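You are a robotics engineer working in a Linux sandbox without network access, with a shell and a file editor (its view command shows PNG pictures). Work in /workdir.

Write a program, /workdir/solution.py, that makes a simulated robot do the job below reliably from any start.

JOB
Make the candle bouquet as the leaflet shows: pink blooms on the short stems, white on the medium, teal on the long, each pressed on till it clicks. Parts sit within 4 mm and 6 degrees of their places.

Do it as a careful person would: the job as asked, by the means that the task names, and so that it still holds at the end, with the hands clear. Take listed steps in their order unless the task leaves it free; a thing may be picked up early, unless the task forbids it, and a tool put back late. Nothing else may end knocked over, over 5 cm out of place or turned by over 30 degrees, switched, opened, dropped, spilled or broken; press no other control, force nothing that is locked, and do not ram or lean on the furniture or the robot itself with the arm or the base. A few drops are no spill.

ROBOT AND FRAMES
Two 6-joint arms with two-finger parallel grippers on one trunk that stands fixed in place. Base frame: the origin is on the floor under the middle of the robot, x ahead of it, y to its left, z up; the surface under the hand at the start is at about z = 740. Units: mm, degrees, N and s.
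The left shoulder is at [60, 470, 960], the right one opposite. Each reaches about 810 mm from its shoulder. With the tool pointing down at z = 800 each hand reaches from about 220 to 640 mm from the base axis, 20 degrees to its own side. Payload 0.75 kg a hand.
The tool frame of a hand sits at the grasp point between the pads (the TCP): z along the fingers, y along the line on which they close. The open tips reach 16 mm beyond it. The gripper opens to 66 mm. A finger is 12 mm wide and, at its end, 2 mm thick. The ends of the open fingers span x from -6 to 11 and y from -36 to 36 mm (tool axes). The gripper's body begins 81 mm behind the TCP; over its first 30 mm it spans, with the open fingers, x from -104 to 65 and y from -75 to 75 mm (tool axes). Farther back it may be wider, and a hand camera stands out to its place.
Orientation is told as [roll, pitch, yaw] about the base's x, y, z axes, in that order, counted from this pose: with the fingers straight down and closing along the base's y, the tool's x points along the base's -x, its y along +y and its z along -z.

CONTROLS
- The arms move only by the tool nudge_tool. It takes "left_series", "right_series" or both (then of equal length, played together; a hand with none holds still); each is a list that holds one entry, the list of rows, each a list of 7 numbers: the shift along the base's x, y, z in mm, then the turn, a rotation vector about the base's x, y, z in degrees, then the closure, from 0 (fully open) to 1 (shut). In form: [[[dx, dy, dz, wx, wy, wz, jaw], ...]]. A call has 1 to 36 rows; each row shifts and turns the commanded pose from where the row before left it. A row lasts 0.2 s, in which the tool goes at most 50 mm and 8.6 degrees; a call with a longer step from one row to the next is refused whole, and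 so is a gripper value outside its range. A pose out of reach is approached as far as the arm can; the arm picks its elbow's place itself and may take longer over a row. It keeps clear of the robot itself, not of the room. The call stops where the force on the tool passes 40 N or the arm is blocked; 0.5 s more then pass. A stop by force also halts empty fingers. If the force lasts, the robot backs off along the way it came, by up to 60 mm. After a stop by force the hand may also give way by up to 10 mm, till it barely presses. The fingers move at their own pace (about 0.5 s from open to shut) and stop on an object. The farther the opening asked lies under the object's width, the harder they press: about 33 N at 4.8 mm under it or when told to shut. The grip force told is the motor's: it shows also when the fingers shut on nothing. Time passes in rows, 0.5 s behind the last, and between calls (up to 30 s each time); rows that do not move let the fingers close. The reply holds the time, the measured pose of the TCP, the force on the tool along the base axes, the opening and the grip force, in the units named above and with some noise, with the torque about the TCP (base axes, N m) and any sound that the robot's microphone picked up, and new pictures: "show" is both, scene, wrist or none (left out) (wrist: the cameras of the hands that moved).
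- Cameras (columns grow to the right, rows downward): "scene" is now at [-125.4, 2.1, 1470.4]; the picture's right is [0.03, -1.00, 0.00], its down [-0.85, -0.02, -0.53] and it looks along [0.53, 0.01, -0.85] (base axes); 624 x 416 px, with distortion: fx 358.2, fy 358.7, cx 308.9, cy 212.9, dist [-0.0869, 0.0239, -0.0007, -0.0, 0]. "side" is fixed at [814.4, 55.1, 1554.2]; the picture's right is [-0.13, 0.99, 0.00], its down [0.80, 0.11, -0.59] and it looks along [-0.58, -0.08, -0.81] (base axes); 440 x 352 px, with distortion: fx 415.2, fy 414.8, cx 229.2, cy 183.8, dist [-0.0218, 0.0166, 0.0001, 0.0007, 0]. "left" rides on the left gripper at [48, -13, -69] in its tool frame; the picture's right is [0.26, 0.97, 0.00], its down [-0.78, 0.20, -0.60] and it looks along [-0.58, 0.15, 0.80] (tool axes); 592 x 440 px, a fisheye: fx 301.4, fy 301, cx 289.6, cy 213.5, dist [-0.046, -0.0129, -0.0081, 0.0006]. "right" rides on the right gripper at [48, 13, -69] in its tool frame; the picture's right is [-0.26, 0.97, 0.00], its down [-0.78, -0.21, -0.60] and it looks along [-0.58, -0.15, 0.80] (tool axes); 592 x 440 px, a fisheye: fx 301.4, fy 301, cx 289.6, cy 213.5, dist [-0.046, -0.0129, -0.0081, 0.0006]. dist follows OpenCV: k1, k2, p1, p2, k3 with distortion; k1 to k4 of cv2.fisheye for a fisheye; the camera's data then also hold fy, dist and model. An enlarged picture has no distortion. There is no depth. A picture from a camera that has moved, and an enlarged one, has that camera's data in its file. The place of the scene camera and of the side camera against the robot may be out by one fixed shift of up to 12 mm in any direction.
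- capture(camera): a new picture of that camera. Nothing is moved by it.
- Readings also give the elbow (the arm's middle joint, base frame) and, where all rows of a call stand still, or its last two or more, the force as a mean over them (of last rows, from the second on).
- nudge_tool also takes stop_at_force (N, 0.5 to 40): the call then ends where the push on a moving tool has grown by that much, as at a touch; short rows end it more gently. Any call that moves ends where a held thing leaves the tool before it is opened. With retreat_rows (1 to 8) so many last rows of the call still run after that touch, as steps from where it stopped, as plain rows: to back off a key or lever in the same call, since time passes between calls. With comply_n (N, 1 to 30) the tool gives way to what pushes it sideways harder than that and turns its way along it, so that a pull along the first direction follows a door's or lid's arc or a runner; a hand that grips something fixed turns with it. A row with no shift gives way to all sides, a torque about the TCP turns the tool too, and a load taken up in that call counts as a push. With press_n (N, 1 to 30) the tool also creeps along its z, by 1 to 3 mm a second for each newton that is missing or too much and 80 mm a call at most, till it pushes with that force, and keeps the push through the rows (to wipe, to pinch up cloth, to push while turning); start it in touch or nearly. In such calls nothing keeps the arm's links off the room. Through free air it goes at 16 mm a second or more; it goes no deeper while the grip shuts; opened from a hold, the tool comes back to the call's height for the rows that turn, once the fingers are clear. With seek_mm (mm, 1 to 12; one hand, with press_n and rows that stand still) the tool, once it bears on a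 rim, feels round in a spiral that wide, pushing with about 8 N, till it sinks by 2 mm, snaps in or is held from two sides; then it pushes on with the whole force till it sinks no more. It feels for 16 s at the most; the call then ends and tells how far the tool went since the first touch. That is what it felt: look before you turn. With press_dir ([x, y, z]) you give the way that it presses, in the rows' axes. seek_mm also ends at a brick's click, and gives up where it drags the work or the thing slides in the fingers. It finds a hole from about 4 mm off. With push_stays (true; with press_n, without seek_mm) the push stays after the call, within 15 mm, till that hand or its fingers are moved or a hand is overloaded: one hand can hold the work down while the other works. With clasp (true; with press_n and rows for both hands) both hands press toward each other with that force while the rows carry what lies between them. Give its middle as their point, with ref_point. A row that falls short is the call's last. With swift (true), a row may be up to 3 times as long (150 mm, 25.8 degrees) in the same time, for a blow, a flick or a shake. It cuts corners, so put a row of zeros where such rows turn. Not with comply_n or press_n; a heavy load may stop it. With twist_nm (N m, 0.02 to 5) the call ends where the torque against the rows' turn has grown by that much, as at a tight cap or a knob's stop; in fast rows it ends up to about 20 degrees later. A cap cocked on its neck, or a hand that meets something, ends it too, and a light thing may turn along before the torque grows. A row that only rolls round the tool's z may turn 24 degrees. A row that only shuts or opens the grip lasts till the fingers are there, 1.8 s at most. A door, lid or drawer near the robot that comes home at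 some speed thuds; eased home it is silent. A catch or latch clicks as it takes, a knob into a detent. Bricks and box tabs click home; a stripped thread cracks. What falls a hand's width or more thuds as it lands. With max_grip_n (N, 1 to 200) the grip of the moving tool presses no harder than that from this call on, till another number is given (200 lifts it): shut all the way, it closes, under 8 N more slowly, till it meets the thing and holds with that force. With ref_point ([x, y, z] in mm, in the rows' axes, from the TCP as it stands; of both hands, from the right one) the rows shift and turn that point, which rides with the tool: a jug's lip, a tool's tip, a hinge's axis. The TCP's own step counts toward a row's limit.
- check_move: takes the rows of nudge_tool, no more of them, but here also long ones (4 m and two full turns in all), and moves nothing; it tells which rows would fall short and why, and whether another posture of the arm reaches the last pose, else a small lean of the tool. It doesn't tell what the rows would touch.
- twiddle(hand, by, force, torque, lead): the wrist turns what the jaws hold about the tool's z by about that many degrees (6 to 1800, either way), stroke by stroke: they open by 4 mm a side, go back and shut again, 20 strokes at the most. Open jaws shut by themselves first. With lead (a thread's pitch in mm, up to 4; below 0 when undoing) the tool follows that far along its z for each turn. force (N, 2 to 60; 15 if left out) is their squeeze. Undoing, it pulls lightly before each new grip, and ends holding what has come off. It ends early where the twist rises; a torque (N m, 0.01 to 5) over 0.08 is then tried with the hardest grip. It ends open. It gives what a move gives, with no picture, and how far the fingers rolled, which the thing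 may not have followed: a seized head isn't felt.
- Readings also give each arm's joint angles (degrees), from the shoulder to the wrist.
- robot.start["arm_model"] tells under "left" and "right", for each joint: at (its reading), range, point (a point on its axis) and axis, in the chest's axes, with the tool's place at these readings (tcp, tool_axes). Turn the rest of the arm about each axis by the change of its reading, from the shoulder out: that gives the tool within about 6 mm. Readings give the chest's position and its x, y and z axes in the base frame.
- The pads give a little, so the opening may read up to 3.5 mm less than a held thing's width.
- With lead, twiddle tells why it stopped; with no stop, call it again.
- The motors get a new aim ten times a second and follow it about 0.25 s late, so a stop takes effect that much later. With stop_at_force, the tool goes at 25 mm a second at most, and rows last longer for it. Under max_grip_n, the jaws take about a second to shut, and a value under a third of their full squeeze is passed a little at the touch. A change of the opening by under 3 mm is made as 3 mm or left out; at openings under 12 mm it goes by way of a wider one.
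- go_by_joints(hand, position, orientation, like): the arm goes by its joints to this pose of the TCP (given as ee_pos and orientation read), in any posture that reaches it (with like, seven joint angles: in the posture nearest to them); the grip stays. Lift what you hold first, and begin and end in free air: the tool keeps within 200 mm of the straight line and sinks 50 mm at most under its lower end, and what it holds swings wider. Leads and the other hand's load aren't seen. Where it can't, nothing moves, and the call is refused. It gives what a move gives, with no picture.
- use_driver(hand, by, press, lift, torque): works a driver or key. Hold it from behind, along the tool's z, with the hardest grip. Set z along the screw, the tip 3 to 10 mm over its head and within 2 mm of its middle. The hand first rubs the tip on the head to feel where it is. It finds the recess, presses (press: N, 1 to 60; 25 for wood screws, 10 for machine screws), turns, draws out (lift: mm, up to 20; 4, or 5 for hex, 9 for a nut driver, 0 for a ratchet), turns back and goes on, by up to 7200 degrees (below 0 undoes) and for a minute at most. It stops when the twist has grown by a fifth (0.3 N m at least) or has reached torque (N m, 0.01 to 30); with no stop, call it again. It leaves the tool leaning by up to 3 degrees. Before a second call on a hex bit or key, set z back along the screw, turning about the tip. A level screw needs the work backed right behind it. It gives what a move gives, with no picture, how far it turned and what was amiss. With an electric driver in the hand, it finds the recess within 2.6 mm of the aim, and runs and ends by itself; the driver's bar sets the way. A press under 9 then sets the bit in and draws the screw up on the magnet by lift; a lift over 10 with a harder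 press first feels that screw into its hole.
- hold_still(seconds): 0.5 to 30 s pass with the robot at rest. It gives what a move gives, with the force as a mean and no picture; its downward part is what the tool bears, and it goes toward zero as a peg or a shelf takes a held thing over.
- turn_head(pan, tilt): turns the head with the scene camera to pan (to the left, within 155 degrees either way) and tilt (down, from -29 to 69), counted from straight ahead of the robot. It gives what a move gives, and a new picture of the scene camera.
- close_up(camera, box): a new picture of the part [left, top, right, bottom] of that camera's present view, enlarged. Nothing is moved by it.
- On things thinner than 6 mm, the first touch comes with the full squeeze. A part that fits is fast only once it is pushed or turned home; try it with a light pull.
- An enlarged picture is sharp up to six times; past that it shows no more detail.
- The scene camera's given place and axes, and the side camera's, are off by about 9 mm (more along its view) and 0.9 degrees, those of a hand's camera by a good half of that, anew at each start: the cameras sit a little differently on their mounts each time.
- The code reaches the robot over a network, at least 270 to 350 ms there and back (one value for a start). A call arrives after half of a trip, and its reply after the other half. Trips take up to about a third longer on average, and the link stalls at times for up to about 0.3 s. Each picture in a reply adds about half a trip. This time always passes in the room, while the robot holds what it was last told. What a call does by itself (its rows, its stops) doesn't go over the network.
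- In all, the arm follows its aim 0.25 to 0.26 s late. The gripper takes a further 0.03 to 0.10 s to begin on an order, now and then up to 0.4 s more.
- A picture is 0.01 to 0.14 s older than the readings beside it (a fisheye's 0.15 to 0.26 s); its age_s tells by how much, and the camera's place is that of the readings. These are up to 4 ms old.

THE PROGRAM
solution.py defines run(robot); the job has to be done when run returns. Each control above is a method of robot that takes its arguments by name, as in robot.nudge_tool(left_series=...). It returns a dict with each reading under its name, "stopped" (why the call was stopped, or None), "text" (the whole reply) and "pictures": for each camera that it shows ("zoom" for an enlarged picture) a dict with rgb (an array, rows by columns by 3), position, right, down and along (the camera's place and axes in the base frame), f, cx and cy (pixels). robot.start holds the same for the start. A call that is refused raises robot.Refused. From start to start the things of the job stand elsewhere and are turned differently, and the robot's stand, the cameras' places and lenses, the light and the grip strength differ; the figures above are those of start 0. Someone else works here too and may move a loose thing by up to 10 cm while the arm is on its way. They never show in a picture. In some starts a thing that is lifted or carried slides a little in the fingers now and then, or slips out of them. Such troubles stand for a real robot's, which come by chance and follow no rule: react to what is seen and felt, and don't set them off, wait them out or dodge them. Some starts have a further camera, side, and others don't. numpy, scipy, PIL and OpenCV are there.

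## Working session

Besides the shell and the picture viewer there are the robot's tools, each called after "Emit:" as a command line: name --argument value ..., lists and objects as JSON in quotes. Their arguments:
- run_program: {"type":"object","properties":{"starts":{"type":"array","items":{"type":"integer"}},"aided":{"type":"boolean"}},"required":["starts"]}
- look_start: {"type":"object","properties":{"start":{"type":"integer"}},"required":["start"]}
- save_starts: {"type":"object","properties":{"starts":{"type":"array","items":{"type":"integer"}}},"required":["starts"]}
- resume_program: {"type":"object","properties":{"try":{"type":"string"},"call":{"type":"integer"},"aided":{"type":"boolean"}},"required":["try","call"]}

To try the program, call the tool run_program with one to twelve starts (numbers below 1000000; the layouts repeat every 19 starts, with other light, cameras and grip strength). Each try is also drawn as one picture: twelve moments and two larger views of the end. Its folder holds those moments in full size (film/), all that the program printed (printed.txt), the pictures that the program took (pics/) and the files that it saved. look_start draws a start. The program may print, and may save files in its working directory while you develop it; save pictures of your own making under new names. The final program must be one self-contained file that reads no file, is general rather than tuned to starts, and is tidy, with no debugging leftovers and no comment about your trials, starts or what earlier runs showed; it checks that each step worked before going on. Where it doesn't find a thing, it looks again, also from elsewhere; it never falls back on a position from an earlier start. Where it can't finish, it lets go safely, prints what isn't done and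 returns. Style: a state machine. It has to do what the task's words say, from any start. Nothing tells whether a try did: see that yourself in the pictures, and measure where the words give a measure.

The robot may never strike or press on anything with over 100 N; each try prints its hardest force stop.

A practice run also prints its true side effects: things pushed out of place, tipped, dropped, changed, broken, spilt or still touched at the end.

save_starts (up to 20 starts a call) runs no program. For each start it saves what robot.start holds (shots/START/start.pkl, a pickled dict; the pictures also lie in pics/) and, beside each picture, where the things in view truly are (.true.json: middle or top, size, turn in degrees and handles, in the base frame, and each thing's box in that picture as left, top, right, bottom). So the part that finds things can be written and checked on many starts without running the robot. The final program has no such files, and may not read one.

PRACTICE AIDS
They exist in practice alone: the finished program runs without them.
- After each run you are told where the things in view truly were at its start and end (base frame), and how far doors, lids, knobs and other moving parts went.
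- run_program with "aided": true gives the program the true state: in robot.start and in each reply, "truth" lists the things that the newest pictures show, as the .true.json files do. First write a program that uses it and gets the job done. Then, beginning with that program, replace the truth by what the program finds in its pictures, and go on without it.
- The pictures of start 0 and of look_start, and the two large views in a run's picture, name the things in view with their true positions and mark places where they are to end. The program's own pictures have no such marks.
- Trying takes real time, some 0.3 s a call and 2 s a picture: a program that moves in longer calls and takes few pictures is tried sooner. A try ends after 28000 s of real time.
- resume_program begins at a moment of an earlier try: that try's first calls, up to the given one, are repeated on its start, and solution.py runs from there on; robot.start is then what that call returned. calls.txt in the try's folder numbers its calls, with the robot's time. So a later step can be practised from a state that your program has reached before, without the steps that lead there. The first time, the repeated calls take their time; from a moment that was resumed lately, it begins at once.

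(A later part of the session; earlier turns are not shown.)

```bash
cd /workdir && cat src/h_job.py
```

```text
# ---------------------------------------------------------------- the job

PARK = {hand: inverse(hand, Pose([300, 400 * SIDE[hand], 1050], attitude(-20 * SIDE[hand], 0))) for hand in HANDS}
PRESS_FORCES = np.arange(4.0, 45.0, 3.0)
HARDEST_PRESS = 34.0
MOST_TROUBLES, MOST_SETBACKS = 24, 9


class State(enum.Enum):
    PREPARE = enum.auto()
    SURVEY = enum.auto()
    SEARCH = enum.auto()
    PLAN = enum.auto()
    FETCH = enum.auto()
    PLANT = enum.auto()
    CROWN = enum.auto()
    SET_DOWN = enum.auto()
    PUT_BACK = enum.auto()
    INSPECT = enum.auto()
    RECOVER = enum.auto()
    GIVE_UP = enum.auto()
    DONE = enum.auto()


class Job:
    """The state machine: each state is the method of its name and returns the next state."""

    def __init__(self, robot):
        self.robot, self.head, self.table = robot, Head(robot), Table()
        self.hands = {name: Hand(robot, name) for name in HANDS}
        self.steps, self.move, self.origin = leaflet_steps([1, 3]), None, None
        self.prepared, self.troubles = False, 0
        self.setbacks, self.attempt, self.posts = 0, None, []

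    def run(self):
        state = State.PREPARE
        while state is not State.DONE:
            try:
                note("==", state.name)  # DBG
                state = getattr(self, state.name.lower())()
            except (Trouble, self.robot.Refused) as trouble:
                print("Trouble:", trouble)
                self.troubles, self.setbacks = self.troubles + 1, self.setbacks + 1
                state = State.RECOVER if self.troubles < MOST_TROUBLES and self.setbacks < MOST_SETBACKS else State.GIVE_UP

    # ---- getting about

    def travel(self, hand, q):
        hand.leave()
        other = self.hands[OTHER[hand.name]]
        solids = self.table.solids() + arm_solids(other.name, other.pose)
        for stop in plan_route(hand.name, hand.q, q, hand.spheres(), solids):
            hand.swing(stop)

    def travel_to(self, hand, tool):
        goal = hand.reading_for(tool)
        self.travel(hand, inverse(hand.name, goal if reaches(hand.name, goal) else tool))

    def park(self):
        for hand in sorted(self.hands.values(), key=lambda hand: hand.part is not None):
            if np.abs(hand.q - PARK[hand.name]).max() > 4:
                self.travel(hand, PARK[hand.name])

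    def carrier(self):
        return next((hand for hand in self.hands.values() if hand.part), None)

    def check_hold(self, hand):
        if not hand.holds():
            raise Trouble(f"the {hand.part} part has left the {hand.name} hand")

    def let_go(self, hand, opening, exits):
        hand.grip(opening)
        hand.part, hand.exits = None, exits[::-1]
        hand.leave()

    def let_go_in_place(self, hand, visit):
        """Opens the fingers and leaves along the visit's last stations."""
        shift = hand.tool.p - visit.tool(2).p
        self.let_go(hand, visit.approach.opening, [Pose(visit.tool(station).p + shift, hand.pose.R) for station in (3, 4)])

    def step_done(self):
        self.table.put(self.move.part, self.move.hole)
        self.setbacks, self.attempt, self.posts, self.table.failed = 0, None, [], []
        return State.SURVEY

    # ---- looking

    def prepare(self):
        """Sets the cameras right: the head's by the planter's level top, the hands' by their fingers, and all to one another."""
        self.park()
        self.head.face(tilt=HEAD_TILT + 5 * np.sin(2 * self.setbacks))
        seen = self.find_planter_again()
        self.head.correct(seen, standing(seen))
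        self.table.planter, self.table.rack = standing(seen), None
        self.head.optics.balance(self.head.view, self.table.planter(PLAIN_TOP))
        self.look_over_table()
        shift = np.mean([self.align(hand) for hand in self.hands.values()], axis=0)
        self.head.correct(Pose(), Pose(shift))
        self.table.planter, self.table.rack, self.table.loose = self.table.planter.shifted(shift), None, {}
        self.prepared, self.setbacks, self.posts = True, 0, []
        return State.SURVEY

    def align(self, hand):
        """Sets a hand's camera right, and gives how far it sees the planter from where the head does."""
        planter = self.table.planter
        hand.grip(FULL_OPENING)
        self.take_post(hand, planter.p[None], self.table.solids(), [], margin=55.0)
        hand.calibrate()
        view = hand.zoom(around(planter.p, 120, -60, 10))
        seen = fit_planter(view, planter, self.table.free_holes(), 60, 3.0)
        if seen is None or not hand.calibrated:
            raise Trouble(f"the {hand.name} hand's camera doesn't show its fingers and the planter clearly")
        hand.optics.balance(view, seen(PLAIN_TOP))
        offset = (hand.level_by(seen).p - planter.p) * [1, 1, 0]
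        note("offset", hand.name, seen.p - planter.p, offset, rotvec(hand.trim), hand.optics.gains)  # DBG
        self.park()
        return offset

    def take_post(self, hand, targets, solids, other_eyes, margin=30.0):
        """Brings a hand's camera to where it sees the targets; after a setback, to another place than before."""
        tried = [eye for name, eye in self.posts[-4:] if name == hand.name and self.setbacks]
        post = plan_watch(hand.name, solids, targets, other_eyes, tried, margin)
        if post is None:
            raise Trouble(f"the {hand.name} hand finds no place to look from")
        self.posts.append((hand.name, post(-CAMERA_DISTANCE * CAMERA_AXIS[hand.name])))
        self.travel_to(hand, post)

    def find_planter_again(self):
        """The planter as the head sees it: where it was before, else wherever it stands now."""
        table = self.table
        for search in (False, True):
            guess = find_planter(self.head.panorama()) if search else table.planter
            seen = guess and fit_planter(self.head.zoom(around(guess.p, 100, -60, 10)), guess, table.free_holes(), 14, 1.0)
            if seen:
                turn = azimuth_of(seen.R[:, 0]) - azimuth_of((table.planter or seen).R[:, 0])
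                return seen @ Pose(R=rot([0, 0, wrap(turn, 90) - turn]))
        raise Trouble("the planter isn't seen")

    def look_over_table(self):
        table, view = self.table, self.head.panorama()
        table.leaflet = find_leaflet(view) or table.leaflet
        table.rack = table.rack or find_rack(view)
        if table.rack is None:
            raise Trouble("the rack of stems isn't seen")
        table.note_blooms(view)
        survey_truth(self)  # DBG

    def find_stray_stems(self):
        """A stem that is out of the hand and unaccounted for may stand in the rack or in its hole."""
        table = self.table

        def stands(kind, foot):
            lacking = table.spare(kind) - any(hand.part == kind for hand in self.hands.values())
            return lacking > 0 and stem_stands(self.head.zoom(around(foot, 30, 30, STEM_LENGTH[kind])), kind, foot)

        for kind, holes in self.steps[::2]:
            for hole in holes:
                if hole not in table.planted and stands(kind, table.stem_foot(hole)):
                    table.put(kind, hole)
        for slot, kind in enumerate(RACK_ORDER):
            if slot not in table.racked and stands(kind, table.slot(slot)):
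                table.racked[slot] = kind

    def survey(self):
        self.park()
        self.table.planter = standing(self.find_planter_again())
        self.look_over_table()
        self.find_stray_stems()
        return State.PLAN

    def search(self):
        """Looks with the hands at the part of the table that the bouquet hides from the head."""
        table, known = self.table, len(self.table.loose)
        behind = table.planter.p + 110 * unit((table.planter.p - self.head.eye) * [1, 1, 0]) + (DISC_HEIGHT - PLANTER_HEIGHT) * UP
        for hand in sorted(self.hands.values(), key=lambda hand: np.linalg.norm(behind - SHOULDER[hand.name]))[::(-1) ** self.setbacks]:
            hand.grip(FULL_OPENING)
            self.take_post(hand, behind[None], table.solids(), [], margin=45.0)
            table.note_blooms(hand.look())
            self.park()
            table.note_blooms(self.head.panorama())
            if len(table.loose) > known:
                return State.PLAN
        raise Trouble("a part that is needed isn't seen anywhere")

    def inspect(self):
        """Looks whether each bloom that the head can see still sits on its stem."""
        table = self.table
        view = self.head.zoom(around(table.planter.p, 80, 40, 140))
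        for hole in sorted(table.crowned):
            seat, colour = table.seat(hole), BLOOM_FOR[table.planted[hole]]
            likeness = bloom_likeness(view, colour, seat + shifts_across(view, seat, 7, 1.0)).max()
            note("inspect", hole, colour, likeness)  # DBG
            if likeness < 0.1 and not table.hides(seat + DISC_HEIGHT * UP, self.head.eye, 8.0, ("hole", hole)):
                table.crowned.remove(hole)
                raise Trouble(f"a {colour} bloom isn't on its stem")
        print("The bouquet is finished.")
        return State.DONE

    # ---- choosing

    def plan(self):
        table, eye = self.table, self.head.eye
        if self.carrier():
            return self.plan_again()
        if not table.planted:
            self.steps = min((leaflet_steps(diagonal) for diagonal in ([1, 3], [2, 4])), key=lambda steps: plan_cost(plan_steps(table, steps, eye)))
        plan = plan_steps(table, self.steps, eye)
        if not plan:
            return State.INSPECT
        part, move, _ = plan[0]
        if not table.sources(part):
            return State.SEARCH
        self.move = self.needed_shift(plan) or move
        if self.move is None:
            raise Trouble(f"no way is found to bring a {part} part to its place")
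        note("move", self.move.part, self.move.hand, self.move.source, self.move.hole, self.move.pick.tilt, self.move.pick.azimuth, self.move.place.azimuth, self.move.cost)  # DBG
        self.attempt = self.move.pick
        return State.FETCH

    def needed_shift(self, plan):
        """A move that gets a bloom out now from where it would be hard to reach when its turn comes."""
        for part, move, table in plan:
            cost = move.cost if move else NO_WAY
            if part not in STEM_LENGTH and cost > 7:
                for source in [move.source] if move else table.sources(part):
                    shift = plan_shift(self.table, source)
                    if shift and shift.cost + 2 < cost:
                        return shift
        return None

    def plan_again(self):
        """Goes on with the part in the hand; it is put back if it can't get to its place or keeps failing to."""
        move = self.move
        place = move.place if move.hole is None else plan_placing(self.table, move, self.head.eye)
        if place is None or self.setbacks % 3 == 0:
            return State.PUT_BACK
        move.place = place
        return self.placing_state()

    def placing_state(self):
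        self.attempt = self.move.place
        return State.PLANT if self.move.part in STEM_LENGTH else State.SET_DOWN if self.move.hole is None else State.CROWN

    # ---- handling

    def fetch(self):
        move, hand = self.move, self.hands[self.move.hand]
        part, visit, stem = move.part, move.pick, move.part in STEM_LENGTH
        hand.grip(visit.approach.opening)
        self.travel_to(hand, visit.tool(0))
        seen = spot_racked_stem(hand, self.table, move.source[1]) if stem else see_bloom(hand, part, visit.approach.foot, 36)
        if seen is None or (not stem and np.linalg.norm((seen.p - visit.approach.foot)[:2]) > 22 + 10 * self.setbacks):
            raise Trouble(f"the {part} part isn't where it was seen")
        for station, enough in ((1, 0.0), (2, 2.0), (2, 2.0), (2, 2.5), (2, 4.0)):
            seen = hand.level_by(seen) if stem else seen
            goal = visit.tool(station, seen.p)
            note("station", station, "seen", seen.p, "planned", visit.approach.foot, "miss", goal.minus(hand.tool), "trim", rotvec(hand.trim))  # DBG
            if np.linalg.norm(goal.p - hand.tool.p) < enough:
                break
            hand.exits = (hand.exits + [hand.pose])[:2]
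            hand.go(goal, within=2.5 if station == 1 else 1.5, stride=16.0 if station == 1 else 6.0)
            seen = see_stem(hand, part, seen, max(RACK_HEIGHT, STEM_LENGTH[part] - 85)) if stem else see_bloom(hand, part, seen.p, 8)
            if seen is None:
                raise Trouble(f"the {part} part isn't seen ahead of the fingers")
        else:
            raise Trouble(f"the fingers don't come to rest round the {part} part")
        hand.grip(0.0)
        held = hand.tool.inv() @ seen
        hand.part, hand.held = part, held.shifted([0, -held([0, 0, grip_height(part)])[1], 0])
        note("width", hand.width)  # DBG
        if not hand.holds():
            self.let_go(hand, visit.approach.opening, hand.exits[::-1])
            raise Trouble(f"the fingers don't close on the {part} part")
        self.origin = hand.pose @ hand.held
        self.table.take(move.source)
        hand.exits = [hand.pose.shifted(visit.approach.stations[3, 1] * UP)]
        hand.leave()
        self.check_hold(hand)
        return self.placing_state()

    def plant(self):
        move, hand = self.move, self.hands[self.move.hand]
        visit, hole = move.place, move.place.approach.foot
        entry, depth = visit.approach.stations[0, 1], -visit.approach.stations[2, 1]

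        def at(height, drift):
            lean = stem_lean(height)
            tool = Pose(R=attitude(visit.azimuth, visit.tilt + lean))
            return hand.bringing(tool, hole + height * UP - drift, rot(-lean * heading(visit.azimuth + 90)) @ UP)

        self.travel_to(hand, at(entry, 0))
        self.check_hold(hand)
        see_held(hand)
        lookout = Lookout(self, hand)
        for height in [h for h in (70.0, 28.0) if h < entry - 25] + [HOVER] * 7:
            lookout.measure()
            miss = hand.load.p + lookout.drift - hole - height * UP
            note("miss", height, miss, angle_between(hand.load.R[:, 2], UP))  # DBG
            if np.linalg.norm(miss[:2]) < 1.3 and abs(miss[2]) < 3 and angle_between(hand.load.R[:, 2], UP) < 1.5:
                break
            hand.exits = [hand.reading_for(at(entry, lookout.drift))]
            hand.go(at(height, lookout.drift), within=2.5 if height > HOVER else 1.0, stride=10.0)
        if np.linalg.norm(miss[:2]) > 2.5:
            raise Trouble("the stem doesn't come to rest over its hole")
        hand.exits.append(hand.pose)
        for height in (-10.0, -depth):
            for _ in range(3):
                hand.line(hand.reading_for(at(height, lookout.drift)), 3.0)
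                miss = hand.load.p + lookout.drift - hole - height * UP
                note("sink", height, miss, hand.force)  # DBG
                if miss[2] < 3:
                    break
            if miss[2] > 5 or (height > -depth and not lookout.sees_entered()):
                raise Trouble("the stem doesn't go into its hole")
        self.let_go_in_place(hand, visit)
        height = lookout.standing_height()
        note("standing", height)  # DBG
        if height is None or height > 3:
            raise Trouble("the stem isn't seen standing on the bottom of its hole")
        return self.step_done()

    def crown(self):
        move, table, hand = self.move, self.table, self.hands[self.move.hand]
        visit, kind = move.place, table.planted[move.hole]
        seat_height = STEM_LENGTH[kind] - PEG_LENGTH
        stem = None
        for back in visit.tilt - 30 + np.array([0, 18, -18]):
            self.travel_to(hand, visit.tool(0, visit.approach.foot - back * heading(visit.azimuth)))
            self.check_hold(hand)
            stem = spot_planted_stem(hand, kind, Pose(table.stem_foot(move.hole)))
            if stem:
                break
        if not see_held(hand):
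            raise Trouble("the bloom isn't seen well between the fingers")
        hand.exits = [hand.pose]
        for gap, enough in ((26, 0.0), (14, 1.2), (14, 1.2), (14, 1.2), (14, 1.5), (14, 2.0), (14, 2.5)):
            if stem is None:
                raise Trouble("the stem's top isn't seen")
            stem = hand.level_by(stem)
            goal = hand.bringing(visit.tool(1), stem([0, 0, seat_height]) + (PEG_LENGTH + gap) * UP)
            miss = goal.minus(hand.tool)
            note("miss", gap, miss, "trim", rotvec(hand.trim))  # DBG
            if np.linalg.norm(miss[:2]) < enough and abs(miss[2]) < 3 and np.linalg.norm(miss[3:]) < 2:
                break
            hand.go(goal, within=1.2, stride=10.0)
            stem = see_stem(hand, kind, stem, seat_height - 45)
        else:
            raise Trouble("the bloom doesn't come to rest over its stem")
        hand.exits.append(hand.pose)
        seat = stem([0, 0, seat_height])
        aim = hand.reading_for(hand.bringing(visit.tool(1), seat))
        hand_truth(self, hand, "above")  # DBG
        hand.line(aim.shifted(2 * UP), 3.0)
        self.press(hand, aim)
        self.let_go_in_place(hand, visit)
        seen = see_bloom(hand, move.part, seat, 10)
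        note("seated", seen and seen.p - seat)  # DBG
        if seen is None:
            raise Trouble("the bloom isn't seen on its stem")
        return self.step_done()

    def press(self, hand, aim):
        """Presses the held bloom home, harder and harder, till it clicks."""
        hand.sounds = ""
        note("engaged", hand.pose.minus(aim), hand.force)  # DBG
        for force in PRESS_FORCES:
            hand.push(aim, force)
            note("press", force, hand.pose.minus(aim), hand.force, hand.sounds)  # DBG
            blocked = force > 8 and hand.pose.p[2] - aim.p[2] > 6
            if hand.heard_click() or blocked or np.linalg.norm(hand.force) > HARDEST_PRESS:
                break
        hand.relax()
        if not hand.heard_click():
            raise Trouble("the bloom doesn't click home")

    def set_down(self):
        hand, visit = self.hands[self.move.hand], self.move.place
        self.travel_to(hand, visit.tool(0))
        self.check_hold(hand)
        hand.exits = [hand.pose]
        hand.go(hand.bringing(visit.tool(1), visit.approach.foot * [1, 1, 0] + (self.origin.p[2] + 14) * UP))
        self.lower_onto_table(hand)
        self.let_go_in_place(hand, visit)
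        return State.SURVEY

    def lower_onto_table(self, hand):
        """Goes down in small steps till the hand no longer follows."""
        lag, start = 0.0, hand.pose
        for _ in range(16):
            goal = Pose([*start.p[:2], hand.pose.p[2] - 3], start.R)
            hand.line(goal)
            lag = 0.6 * lag + max(hand.pose.p[2] - goal.p[2], 0)
            note("lower", hand.pose.p, lag, hand.force)  # DBG
            if lag > 4.5:
                break

    def put_back(self):
        """Returns the part in the hand to where it was taken from."""
        hand, visit = self.carrier(), self.move.pick
        see_held(hand)
        home = self.origin @ hand.held.inv()
        self.travel(hand, inverse(hand.name, home.shifted(visit.approach.stations[3, 1] * UP)))
        hand.exits = [hand.pose]
        hand.settle(home.shifted((RACK_HEIGHT + 2 if hand.part in STEM_LENGTH else 10) * UP), 1.2, 10.0)
        hand.settle(home.shifted(UP), 2.0, 3.0)
        self.let_go(hand, visit.approach.opening, [home.shifted(visit.tool(station).p - visit.tool(2).p) for station in (1, 0)])
        return State.SURVEY

    # ---- trouble

    def recover(self):
        """Backs out, takes note of a part that is lost, and makes the way that failed less likely to be chosen again."""
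        for hand in self.hands.values():
            hand.play([np.zeros(6)])
            if hand.part and not hand.holds():
                hand.part = None
            hand.leave()
        if self.attempt:
            self.table.failed.append((self.move.hand, self.attempt))
            self.attempt = None
        return State.SURVEY if self.prepared else State.PREPARE

    def give_up(self):
        for action in (self.recover, self.put_back, self.put_back, self.park):
            try:
                if action != self.put_back or self.carrier():
                    action()
            except (Trouble, self.robot.Refused) as trouble:
                print("Trouble:", trouble)
        left = [f"{part} {'stem' if part in STEM_LENGTH else 'bloom'}" for part, holes in self.steps for hole in holes if not self.table.has(part, hole)]
        print("Not done:", ", ".join(left) or "the last check")
        return State.DONE


class Lookout:
    """Watches a held stem over the planter with the other hand's camera and the head's, each judged against the planter."""

    def __init__(self, job, holder):
        self.job, self.holder, self.watcher = job, holder, job.hands[OTHER[holder.name]]
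        self.table, self.hole, self.kind = job.table, job.move.place.approach.foot, holder.part
        self.drift, self.spread, self.planters = np.zeros(3), None, {}
        self.shown = min(STEM_GRIP[self.kind] - 16, 75)
        visit = job.move.place
        solids = self.table.solids() + [solid for station in (0, 2, 4) for solid in arm_solids(holder.name, visit.tool(station))]
        self.watcher.grip(FULL_OPENING)
        job.take_post(self.watcher, self.hole + np.outer([8, 20, 35, 50], UP), solids, [job.head.eye])

    def views(self, low, high):
        """Pictures of the planter and of the room between two heights over the hole, all in the table's frame."""
        planter, views = self.table.planter, []
        points = np.vstack([around(planter.p, 85, -45, 0), around(self.hole, 25, low, high)])
        for camera, reach, tilt in ((self.job.head, 8, 0.3), (self.watcher, 45, 3.0)):
            known = self.planters.get(camera)
            view = camera.zoom(points if known is None else (known @ planter.inv())(points))
            seen = fit_planter(view, known or planter, self.table.free_holes(), 0 if known else reach, 0.3 if known else tilt)
            if seen is None:
                raise Trouble("the planter isn't where it was seen")
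            self.planters[camera] = seen
            views.append(view.within(seen @ planter.inv()))
        return views

    def measure(self):
        """Updates drift, which leads from the holder's idea of the stem's place to the table's frame."""
        guess = self.holder.load.shifted(self.drift)
        height = guess.p[2] - self.hole[2]
        views = self.views(height - 10, height + 75)
        first = self.spread is None
        shifts = shift_grid(34, 2.0, np.arange(-20, 21, 4)) if first else shift_grid(6, 1.0, (-4, -2, 0, 2, 4))
        guess, match = best_shift(views, stem_outlines(STEM_LENGTH[self.kind], high=42, spacing=3.0), [guess], shifts, gap=2.5)
        fit = fit_stem(views, self.kind, guess, [6, 6, 6, 4, 4, 1] if first else [3, 3, 3, 1.5, 1.5, 1], 0, self.shown, [4, 3, 2, 1.5, 1, 1])
        if fit.share < 0.3:
            raise Trouble("the held stem isn't seen over the planter")
        self.spread = np.sqrt(np.linalg.eigvalsh(fit.covariance[:2, :2]).max())
        self.holder.retrim(turn_onto(self.holder.load.R[:, 2], fit.pose.R[:, 2]))
        self.drift = fit.pose.p - self.holder.load.p
        note("drift", self.drift, "match", match, "spread", self.spread, "trim", rotvec(self.holder.trim))  # DBG
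        stem_truth(self.job, self.kind, fit.pose)  # DBG

    def sees_entered(self):
        """Whether the held stem's shaft runs down into the hole."""
        guess = self.holder.load.shifted(self.drift)
        sunk = self.hole[2] - guess.p[2]
        fit = fit_stem(self.views(0, 60), self.kind, guess, [2, 2, 0.5, 2, 2, 1], sunk + 2, self.shown)
        return fit.share > 0.3 and np.linalg.norm(fit.pose([0, 0, sunk])[:2] - self.hole[:2]) < 2.2

    def standing_height(self):
        """How far the stem that was let go stands above the bottom of its hole; None if it isn't there."""
        length, guess = STEM_LENGTH[self.kind], Pose(self.hole - HOLE_DEPTH * UP)
        views = self.views(0, length)
        found, _ = best_shift(views, stem_outlines(length, length - 30), [guess], shift_grid(4, 1.0, np.arange(-2, 32)), gap=1.5)
        fit = fit_stem(views, self.kind, found, [2, 2, 2, 1.5, 1.5, 1], HOLE_DEPTH + 2)
        return fit.pose.p[2] - guess.p[2] if fit.share > 0.3 else None


def standing(planter):
    """The planter's pose put level on the table."""
    return Pose([*planter.p[:2], TABLE_Z + PLANTER_HEIGHT], rot([0, 0, azimuth_of(planter.R[:, 0])]))


def run(robot):
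    Job(robot).run()
```

```bash
cd /workdir && cat src/c_vision.py src/d_parts.py
```

```text
# ---------------------------------------------------------------- pictures and outline fitting


class Optics:
    """What is learnt of a camera: how it sits on its mount, and the gains that take away its colour cast."""

    def __init__(self):
        self.mount, self.gains = Pose(), np.ones(3, np.float32)

    def balance(self, view, white_points):
        pixels = view.project(white_points)
        colours = view.sample(view.rgb, pixels)[view.shows(pixels)]
        colours = colours[(colours / self.gains).max(axis=1) < 250]
        if len(colours) >= 4:
            self.gains = np.clip(self.gains * np.median(colours[:, 1:2] / np.maximum(colours, 1), axis=0), 0.85, 1.15).astype(np.float32)


class View:
    """A picture with its camera. Points are in the frame of that camera's readings."""

    def __init__(self, picture, optics):
        self.picture = picture
        self.cam = Pose(picture["position"], np.array([picture["right"], picture["down"], picture["along"]]).T) @ optics.mount
        self.rgb = cv2.GaussianBlur(np.asarray(picture["rgb"], np.float32) * optics.gains, (0, 0), 0.7)
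        self.size = np.array(self.rgb.shape[1::-1])
        self.focal = np.array([picture["f"], picture.get("fy", picture["f"])])
        self.centre = np.array([picture["cx"], picture["cy"]])
        self.fisheye = picture.get("model") == "fisheye"
        self.dist = np.array(picture.get("dist", np.zeros(5)), float)
        self.hsv, self.tints = cv2.split(cv2.cvtColor(self.rgb, cv2.COLOR_RGB2HSV)), {}

    def within(self, pose):
        """The same picture, with points counted in the frame of that pose."""
        view = copy.copy(self)
        view.cam = pose.inv() @ self.cam
        return view

    def bend(self, v):
        """The lens's stretch at angle v (fisheye) or at radius v."""
        k = self.dist[:4] if self.fisheye else [self.dist[0], self.dist[1], self.dist[4]]
        return 1 + sum(c * v ** (2 * i + 2) for i, c in enumerate(k))

    def project(self, points):
        X = (np.asarray(points, float) - self.cam.p) @ self.cam.R
        r = np.hypot(X[..., 0], X[..., 1]) + 1e-9
        v = np.minimum(np.arctan2(r, X[..., 2]), 1.3) if self.fisheye else np.minimum(r / np.maximum(X[..., 2], 1e-3), 5.0)
        return X[..., :2] * (v * self.bend(v) / r)[..., None] * self.focal + self.centre

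    def rays(self, pixels):
        xy = (np.asarray(pixels, float) - self.centre) / self.focal
        v = d = np.linalg.norm(xy, axis=-1, keepdims=True) + 1e-9
        for _ in range(15):
            v = d / self.bend(v)
        angle = v if self.fisheye else np.arctan(v)
        return np.concatenate([xy / d * np.sin(angle), np.cos(angle)], axis=-1) @ self.cam.R.T

    def on_level(self, pixels, z):
        rays = self.rays(pixels)
        return self.cam.p + rays * ((z - self.cam.p[2]) / np.minimum(rays[..., 2:], -1e-3))

    def shows(self, pixels, margin=2):
        inside = np.all((pixels >= margin) & (pixels < self.size - 1 - margin), axis=-1)
        return inside & (np.linalg.norm(pixels - self.centre, axis=-1) < 0.96 * self.focal[0]) if self.fisheye else inside

    def sample(self, image, pixels):
        where = [pixels[..., 1], pixels[..., 0]]
        if image.ndim == 2:
            return map_coordinates(image, where, order=1, mode="nearest")
        return np.stack([map_coordinates(image[..., c], where, order=1, mode="nearest") for c in range(3)], axis=-1)

    def tint(self, name):
        """How well each pixel matches a colour, from 0 to 1."""
        if name not in self.tints:
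            hue, saturation, value = self.hsv
            if name == "any":
                match = np.ones_like(hue)
            elif name == "dark":
                match = ramp(value, 110, 70) * ramp(value * saturation, 35, 22)
            elif name == "white":
                match = ramp(saturation, 0.36, 0.26) * ramp(value, 45, 75)
            else:
                middle, spread, least = HUES[name]
                match = ramp(np.abs(wrap(hue - middle)), spread + 5, spread - 5) * ramp(saturation, 0.75 * least, 1.25 * least)
                match *= ramp(value * saturation, 3, 8)
            self.tints[name] = match.astype(np.float32)
        return self.tints[name]

    def tint_at(self, name, points):
        pixels = self.project(points)
        return self.sample(self.tint(name), pixels) * self.shows(pixels, 0)


HUES = {"green": (104, 46, 0.12), "teal": (183, 22, 0.35), "pink": (340, 22, 0.25), "yellow": (47, 13, 0.50), "gold": (45, 25, 0.48)}


def ramp(x, zero, one):
    return np.clip((x - zero) / (one - zero), 0, 1)


class Outline:
    """Edge points of a thing in its own frame, each with a direction pointing out of the coloured side."""

    def __init__(self, points, outward, inside, outside=None, step=0):
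        self.points, self.outward = np.asarray(points, float), np.broadcast_to(outward, np.shape(points))
        self.inside, self.outside, self.step = inside, outside, step


def straight_edge(a, b, count, outward, eye, *colours, **options):
    points = np.linspace(a, b, count)
    across = unit(np.cross(np.subtract(b, a), points - eye))
    return Outline(points, across * np.sign(across @ np.asarray(outward, float))[:, None], *colours, **options)


def ring(radius, z, count):
    angles = np.arange(count) * 2 * np.pi / count
    radial = np.c_[np.cos(angles), np.sin(angles), np.zeros(count)]
    return radius * radial + z * UP, radial


def silhouette(profile, eye, colour, spacing=1.5, low=-np.inf, high=np.inf):
    """The outline, seen from eye, of a solid turned about z; profile lists (z, radius) upward."""
    profile = np.asarray(profile, float)
    points, tangents = [], []
    for (z0, r0), (z1, r1) in zip(profile, profile[1:]):
        count = max(1, int(np.hypot(z1 - z0, r1 - r0) / spacing))
        z = z0 + (np.arange(count) + 0.5) / count * (z1 - z0)
        slope = (r1 - r0) / max(z1 - z0, 1e-6)
        r = r0 + slope * (z - z0)
        cosine = (r + slope * (eye[2] - z)) / np.hypot(eye[0], eye[1])
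        for side in (-1, 1):
            angle = np.arctan2(eye[1], eye[0]) + side * np.arccos(np.clip(cosine, -1, 1))
            radial = np.c_[np.cos(angle), np.sin(angle), 0 * z]
            points.append((radial * r[:, None] + z[:, None] * UP)[np.abs(cosine) < 1])
            tangents.append((radial * slope + UP)[np.abs(cosine) < 1])
    for z, r in profile:
        rim, radial = ring(r, z, max(16, int(2 * np.pi * r / min(spacing, 1.0))))
        points.append(rim)
        tangents.append(np.cross(UP, radial))
    points, tangents = np.vstack(points), np.vstack(tangents)
    sight = unit(points - eye)
    across = unit(np.cross(tangents, sight))
    depth = np.linspace(-1, 1, 161) ** 3 * 3 * profile[:, 1].max()

    def blocked(through):
        probe = through[:, None] + sight[:, None] * depth[None, :, None]
        solid = np.interp(probe[..., 2], profile[:, 0], profile[:, 1], left=-1, right=-1)
        return (np.hypot(probe[..., 0], probe[..., 1]) < solid).any(axis=1)

    ahead, behind = blocked(points + 0.06 * across), blocked(points - 0.25 * across)
    behind_near, ahead_far = blocked(points - 0.06 * across), blocked(points + 0.25 * across)
    sign = (behind & ~ahead).astype(float) - (ahead_far & ~behind_near)
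    keep = (sign != 0) & (points[:, 2] >= low) & (points[:, 2] <= high)
    return Outline(points[keep], (across * sign[:, None])[keep], colour)


def image_normals(view, pose, outline):
    points = pose(outline.points)
    pixels = view.project(points)
    outward = outline.outward @ pose.R.T
    along = view.project(points + 0.1 * unit(np.cross(outward, points - view.cam.p))) - pixels
    normals = unit(along[:, ::-1] * [1, -1])
    scale = np.sum((view.project(points + 0.1 * outward) - pixels) * normals, axis=1) / 0.1
    return pixels, normals * np.sign(scale)[:, None], np.maximum(np.abs(scale), 1e-3)


def edge_match(view, outline, inner, outer):
    """How much the colours at these pixels look like the two sides of the outline."""
    match = view.sample(view.tint(outline.inside), inner)
    if outline.outside:
        return match * view.sample(view.tint(outline.outside), outer)
    return match * (1 - view.sample(view.tint(outline.inside), outer))


def find_edges(view, pose, outline, reach):
    """Searches across the outline for its edge, up to reach mm. Gives pixels, normals, px per mm and found flags."""
    pixels, normals, scale = image_normals(view, pose, outline)
    half = float(np.clip(reach * np.median(scale), 2.0, 60.0))
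    offsets = np.arange(-half - 1, half + 1.01, 0.5)
    line = pixels[:, None] + offsets[None, :, None] * normals[:, None]
    rgb = view.sample(view.rgb, line)
    change = rgb[:, 2:] - rgb[:, :-2]
    slope = np.linalg.norm(change, axis=-1)
    if outline.step:
        slope = slope * (outline.step * change.sum(axis=-1) > 0)
    gap = (np.maximum(2.2, 0.45 * scale)[:, None] * normals)[:, None]
    match = edge_match(view, outline, line[:, 1:-1] - gap, line[:, 1:-1] + gap)
    peak = (slope[:, 1:-1] >= slope[:, :-2]) & (slope[:, 1:-1] > slope[:, 2:])
    strength = slope[:, 1:-1] / (np.linalg.norm(rgb[:, 2:-2], axis=-1) + 40)
    score = peak * match[:, 1:-1] * np.minimum(strength, 0.2) ** 0.7 * (strength > 0.012) * (1 - 0.4 * (offsets[2:-2] / half) ** 2)
    best, rows = score.argmax(axis=1) + 1, np.arange(len(pixels))
    a, b, c = slope[rows, best - 1], slope[rows, best], slope[rows, best + 1]
    offset = offsets[best + 1] + 0.25 * np.clip((c - a) / np.maximum(2 * b - a - c, 1e-6), -1, 1)
    edges = pixels + offset[:, None] * normals
    shown = view.shows(pixels, 3)
    return edges, normals, scale, shown & view.shows(edges, 3) & (score.max(axis=1) > 0) & (match[rows, best] > 0.3), shown


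class Fit:
    """A thing's pose fitted to its outlines in some pictures, from a guess with a given spread or covariance."""

    def __init__(self, views, outlines_from, guess, spread, reaches):
        self.pose = guess
        self.covariance = np.diag(np.square(spread)) if np.ndim(spread) == 1 else spread
        self.count, self.share = 0, 0.0
        prior = np.linalg.inv(self.covariance)
        for reach in reaches:
            residuals, jacobians, noises, shown_count = [], [], [], 0
            for view in views:
                for outline in outlines_from(self.pose.inv()(view.cam.p)):
                    if not len(outline.points):
                        continue
                    edges, normals, scale, found, shown = find_edges(view, self.pose, outline, reach)
                    shown_count += shown.sum()
                    points, edges, normals, scale = outline.points[found], edges[found], normals[found], scale[found]

                    def misfit(x):
                        return np.sum((view.project(self.pose.nudged(x)(points)) - edges) * normals, axis=1) / scale

                    residuals.append(misfit(np.zeros(6)))
                    jacobians.append(np.array([(misfit(0.05 * e) - residuals[-1]) / 0.05 for e in np.eye(6)]).T)
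                    noises.append(np.hypot(0.35 / scale, 0.06))
            if sum(len(r) for r in residuals) < 6:
                self.count, self.share = 0, 0.0
                return
            r, J, noise = np.concatenate(residuals), np.vstack(jacobians), np.concatenate(noises)
            drift, x = self.pose.minus(guess), np.zeros(6)
            for width in reach * np.array([0.6, 0.4, 0.3, 0.2, 0.15, 0.12, 0.1, 0.1]):
                sigma = np.maximum(noise, width)
                weight = 0.25 / sigma**2 / (1 + ((r + J @ x) / (1.5 * sigma)) ** 2) ** 2
                information = J.T @ (J * weight[:, None]) + prior
                x = -np.linalg.solve(information, J.T @ (weight * r) + prior @ drift)
            self.pose, self.covariance = self.pose.nudged(x), np.linalg.inv(information)
            self.count = int(np.sum(np.abs(r + J @ x) < 3 * noise))
            self.share = self.count / max(shown_count, 1)


def shift_matches(views, outlines_from, guess, shifts, gap):
    """How well the outlines match the pictures' colours, from 0 to 1, for each shift of the guess; gap is the tolerance in mm."""
    total, count = np.zeros(len(shifts)), 0
    for view in views:
        for outline in outlines_from(guess.inv()(view.cam.p)):
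            if outline.step or not len(outline.points):
                continue
            pixels, normals, scale = image_normals(view, guess, outline)
            count += view.shows(pixels).sum()
            pixels, aside = view.project(guess(outline.points)[None] + shifts[:, None]), normals * np.maximum(gap * scale, 2.0)[:, None]
            total += np.sum(edge_match(view, outline, pixels - aside, pixels + aside) * view.shows(pixels), axis=1)
    return total / max(count, 1)


def best_shift(views, outlines_from, guesses, shifts, gap=2.0):
    """The best matching pose among the shifted guesses, and its match. Of two nearly as good, the smaller shift wins."""
    matches = np.array([shift_matches(views, outlines_from, guess, shifts, gap) for guess in guesses])
    sizes = np.sum(shifts**2, axis=1)
    guess, shift = np.unravel_index(np.argmax(matches - 0.06 * sizes / sizes.max()), matches.shape)
    return guesses[guess].shifted(shifts[shift]), matches[guess, shift]


def shift_grid(reach, step, heights=(0,)):
    """Level shifts within a circle, at some heights."""
    grid = np.arange(-(reach // step), reach // step + 1) * step
    shifts = np.stack(np.meshgrid(grid, grid, heights), axis=-1).reshape(-1, 3).astype(float)
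    return shifts[np.hypot(shifts[:, 0], shifts[:, 1]) <= reach]


def shifts_across(view, point, reach, step, depths=(0,)):
    """A grid of shifts across the line of sight to a point, at some depths along it."""
    return shift_grid(reach, step, depths) @ turn_onto(view.cam.R[:, 2], point - view.cam.p).dot(view.cam.R).T


def enlarge(robot, camera, view, points, optics, margin=8.0):
    """A close-up of the part of a camera's view that holds these points."""
    pixels = np.clip(view.project(points), 0, view.size - 1)
    shape = np.ones(2) if view.fisheye else view.size / view.size[0]
    half = shape * np.clip(np.max((np.ptp(pixels, axis=0) / 2 + margin) / shape), view.size[0] / 12, np.min(view.size / shape) / 2)
    middle = np.clip((pixels.min(axis=0) + pixels.max(axis=0)) / 2, half, view.size - half)
    box = np.round(np.r_[middle - half, middle + half]).astype(int)
    return View(robot.close_up(camera=camera, box=box.tolist())["pictures"]["zoom"], optics)


def stitch(views, optics):
    """One picture made of close-ups of the same camera."""
    focal = min(view.focal[0] for view in views)
    low = np.min([-view.centre * focal / view.focal for view in views], axis=0)
    size = (np.max([(view.size - view.centre) * focal / view.focal for view in views], axis=0) - low).astype(int)
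    canvas = np.zeros((size[1], size[0], 3), np.uint8)
    for view in views:
        scale = focal / view.focal
        cv2.warpAffine(np.ascontiguousarray(view.picture["rgb"], np.uint8), np.c_[np.diag(scale), -view.centre * scale - low],
                       canvas.shape[1::-1], canvas, cv2.INTER_LINEAR, cv2.BORDER_TRANSPARENT)
    return View(dict(views[0].picture, rgb=canvas, f=focal, fy=focal, cx=-low[0], cy=-low[1]), optics)


# ---------------------------------------------------------------- the parts' shapes

TABLE_Z = 740.0
PLANTER_HALF, PLANTER_HEIGHT, HOLE_PITCH, HOLE_DEPTH = 60.0, 60.0, 36.0, 40.0
STRIPE_TOP, STRIPE_BOTTOM, STRIPE_HALF = -23.5, -39.5, 60.4
HOLES = np.array([[0, 0, 0], [1, 1, 0], [-1, 1, 0], [-1, -1, 0], [1, -1, 0]]) * HOLE_PITCH
PLAIN_TOP = np.array([(x, y, 0) for x in (-50, -18, 18, 50) for y in (-50, -18, 18, 50)])
STEM_LENGTH = {"short": 94.0, "medium": 124.0, "long": 154.0}
BLOOM_FOR = {"short": "pink", "medium": "white", "long": "teal"}
PEG_LENGTH = 9.0
RACK_ORDER, RACK_PITCH, RACK_HEIGHT, RACK_FLOOR = ("short", "short", "medium", "medium", "long"), 45.3, 40.0, 5.0
BLOOM_RADIUS, DISC_HEIGHT, WICK_HEIGHT = 23.0, 25.5, 34.0
DISC_PROFILE = [(24.4, 6.36), (25.8, 6.07), (26.7, 0.8)]
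CALYX_PROFILE = [(0.0, 13.55), (10.0, 18.1), (10.5, 21.0), (18.0, 23.0)]
LEAFLET_HALF, LEAFLET_HEIGHT, LEAFLET_LEAN = 210.0, 282.0, 20.0


def finger_outlines(eye):
    """Silhouette edges of the two open fingers in the tool frame."""
    outlines = []
    for side in (-1, 1):
        near, far, base, outer, flank = (np.array([x, side * (y + FULL_OPENING / 2), z]) for x, y, z in (
            (4.65, 0, 16), (-4.65, 0, 16), (-15, 0, -32.8), (4.65, 2.2, 16), (12.5, 19.1, -22.8)))
        edges = [(outer, flank, 16, (1, side, 1)), (near, far, 8, (0, -side, 1)), (far, base, 16, (-1, -side, 0))]
        for a, b, count, outward in edges[:2] if side * eye[1] > 0 else edges:
            outlines.append(straight_edge(a + 0.1 * (b - a), b - 0.1 * (b - a), count, outward, eye, "dark"))
    return outlines


def stem_outlines(length, low=-np.inf, high=np.inf, spacing=1.5):
    """A stem's frame has its origin at the foot."""
    profile = [(0, 1.2), (4, 3), (length - 16, 3), (length - 11, 6.92), (length - 9, 6.92), (length - 8.99, 3), (length - 2, 3), (length, 2)]
    return lambda eye: [silhouette(profile, eye, "green", spacing, low, high)]


def disc_outlines(eye):
    """The yellow middle of a bloom. A bloom's frame has its origin at the mouth of the socket."""
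    return [silhouette(DISC_PROFILE, eye, "gold", spacing=0.6)]


def bloom_outlines(eye):
    return disc_outlines(eye) + [silhouette(CALYX_PROFILE, eye, "green", spacing=1.0, high=7.0)]


def planter_outlines(free_holes=()):
    """The planter's frame has its origin in the middle of the top."""

    def outlines_from(eye):
        outlines, half = [], PLANTER_HALF
        faces = [heading(90 * k) for k in range(4)]
        facing = [(eye - half * n) @ n / np.linalg.norm(eye - half * n) for n in faces]
        for k, n in enumerate(faces):
            t = np.cross(UP, n)
            a, b = half * n - 0.94 * half * t, half * n + 0.94 * half * t
            if facing[k] < -0.02:
                outlines.append(straight_edge(a, b, 24, n - UP * 1e-3, eye, "white"))
            if facing[k] > 0.12:
                outlines.append(straight_edge(a, b, 16, -UP, eye, "white", "white", step=-1))
                for z, outward in ((STRIPE_TOP, UP), (STRIPE_BOTTOM, -UP)):
                    shift = z * UP + (STRIPE_HALF - half) * n
                    outlines.append(straight_edge(a + shift, b + shift, 20, outward, eye, "teal", "white"))
                for side in (-1, 1):
                    if facing[(k + side) % 4] < -0.02:
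                        corner = half * (n + side * t)
                        outlines.append(straight_edge(corner - 2 * UP, corner + (STRIPE_TOP + 2) * UP, 6, side * t, eye, "white"))
                        outlines.append(straight_edge(corner + (STRIPE_TOP - 2) * UP, corner + (STRIPE_BOTTOM + 2) * UP, 6, side * t, eye, "teal"))
        for hole in HOLES[list(free_holes)]:
            sight = unit(eye - hole)
            if sight[2] > 0.55:
                rim, radial = ring(3.3, -2.0, 14)
                seen = (radial @ sight < 0.1) | (sight[2] > 0.76)
                outlines.append(Outline(hole + rim[seen], radial[seen], "any", "white", step=1))
        return outlines

    return outlines_from


def leaflet_outlines(eye):
    """The foot of the leaflet's face. Its frame lies in the middle of that edge, with x pointing away from the reader."""
    slant, end = rot([0, LEAFLET_LEAN, 0])[:, 2], np.array([0, LEAFLET_HALF, 0])
    return [straight_edge(-0.97 * end, 0.97 * end, 30, (-1, 0, 0), eye, "white")] + [
        straight_edge(side * end + 8 * slant, side * end + 70 * slant, 6, side * end, eye, "white") for side in (-1, 1)]


class Solid:
    """Room that a thing takes up: a box with these half sizes, grown sideways by radius."""

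    def __init__(self, pose, half, radius=0.0):
        self.pose, self.half, self.radius = pose, np.array(half, np.float32), radius

    def distance(self, points):
        over = np.abs((points - self.pose.p.astype(np.float32)) @ self.pose.R.astype(np.float32)) - self.half
        x, y, z = over[..., 0], over[..., 1], over[..., 2]
        side = np.hypot(np.maximum(x, 0), np.maximum(y, 0)) + np.minimum(np.maximum(x, y), 0) - self.radius
        return np.hypot(np.maximum(side, 0), np.maximum(z, 0)) + np.minimum(np.maximum(side, z), 0)

    def hides(self, points, eye, margin=1.0):
        """Whether it stands between each point and the eye."""
        steps, points = np.arange(8.0, 420.0, 6.0)[:, None], np.asarray(points)[..., None, :]
        between = steps[:, 0] < np.linalg.norm(eye - points, axis=-1)
        return np.any((self.distance(points + steps * unit(eye - points)) < margin) & between, axis=-1)


def column(foot, height, radius):
    return Solid(Pose(foot + UP * height / 2), (0, 0, height / 2), radius)


def bloom_solids(foot):
    return [column(foot, 22, BLOOM_RADIUS), column(foot, 29, 13)]


def beam(a, b, radius):
    return Solid(Pose((a + b) / 2, turn_onto(UP, b - a)), (0, 0, np.linalg.norm(b - a) / 2 + radius / 2), radius)


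def arm_solids(hand, pose):
    """Room that an arm takes up with its tool at this pose."""
    wrist, elbow = wrist_of(pose), elbow_of(hand, inverse(hand, pose))
    return [Solid(pose @ Pose([0, 0, -12]), (12, 38, 28)), Solid(pose @ Pose([18, 0, -72]), (46, 75, 33)),
            Solid(pose @ Pose([-38, 0, -125]), (72, 30, 22)), beam(pose([0, 0, -120]), wrist, 40),
            beam(wrist, elbow, 42), beam(elbow, SHOULDER[hand], 50)]


def hand_spheres(hand, opening):
    """Rows of x, y, z and radius in the tool frame that cover a hand."""
    finger = [(0, 1, 12, 5), (3, 3, 2, 5.5), (4, 7, -9, 7.5), (5, 11, -22, 10), (9, 15, -38, 14), (12, 20, -58, 17), (10, 25, -74, 17)]
    spheres = {(a * x, b * (opening / 2 + y), z, r) for x, y, z, r in finger for a in (-1, 1) for b in (-1, 1)}
    spheres |= {(x, y, -93, 16) for x in (-9, 9) for y in np.linspace(-62, 62, 6)}
    camera = -13 * SIDE[hand]
    spheres |= {(48, camera, -69, 12), (53, camera, -82, 14), (32, camera, -88, 12), (-85, 8, -120, 28), (-85, -8, -120, 28), (-45, 0, -115, 20)}
    return np.array(sorted(spheres | {(-4, 0, z, 36) for z in (-125, -160, -195)}))


def swept_spheres(hand, spheres, poses, q):
    """Centres and radii of these spheres of the hand, and of some along the forearm, at each of many poses."""
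    wrist = wrist_of(poses)[..., None, :]
    forearm = wrist + np.array([0.15, 0.3, 0.5])[:, None] * (elbow_of(hand, q)[..., None, :] - wrist)
    centres = np.concatenate([poses.p[..., None, :] + spheres[:, :3] @ np.swapaxes(poses.R, -1, -2), forearm], axis=-2)
    return centres.astype(np.float32), np.r_[spheres[:, 3], 36, 36, 36].astype(np.float32)
```

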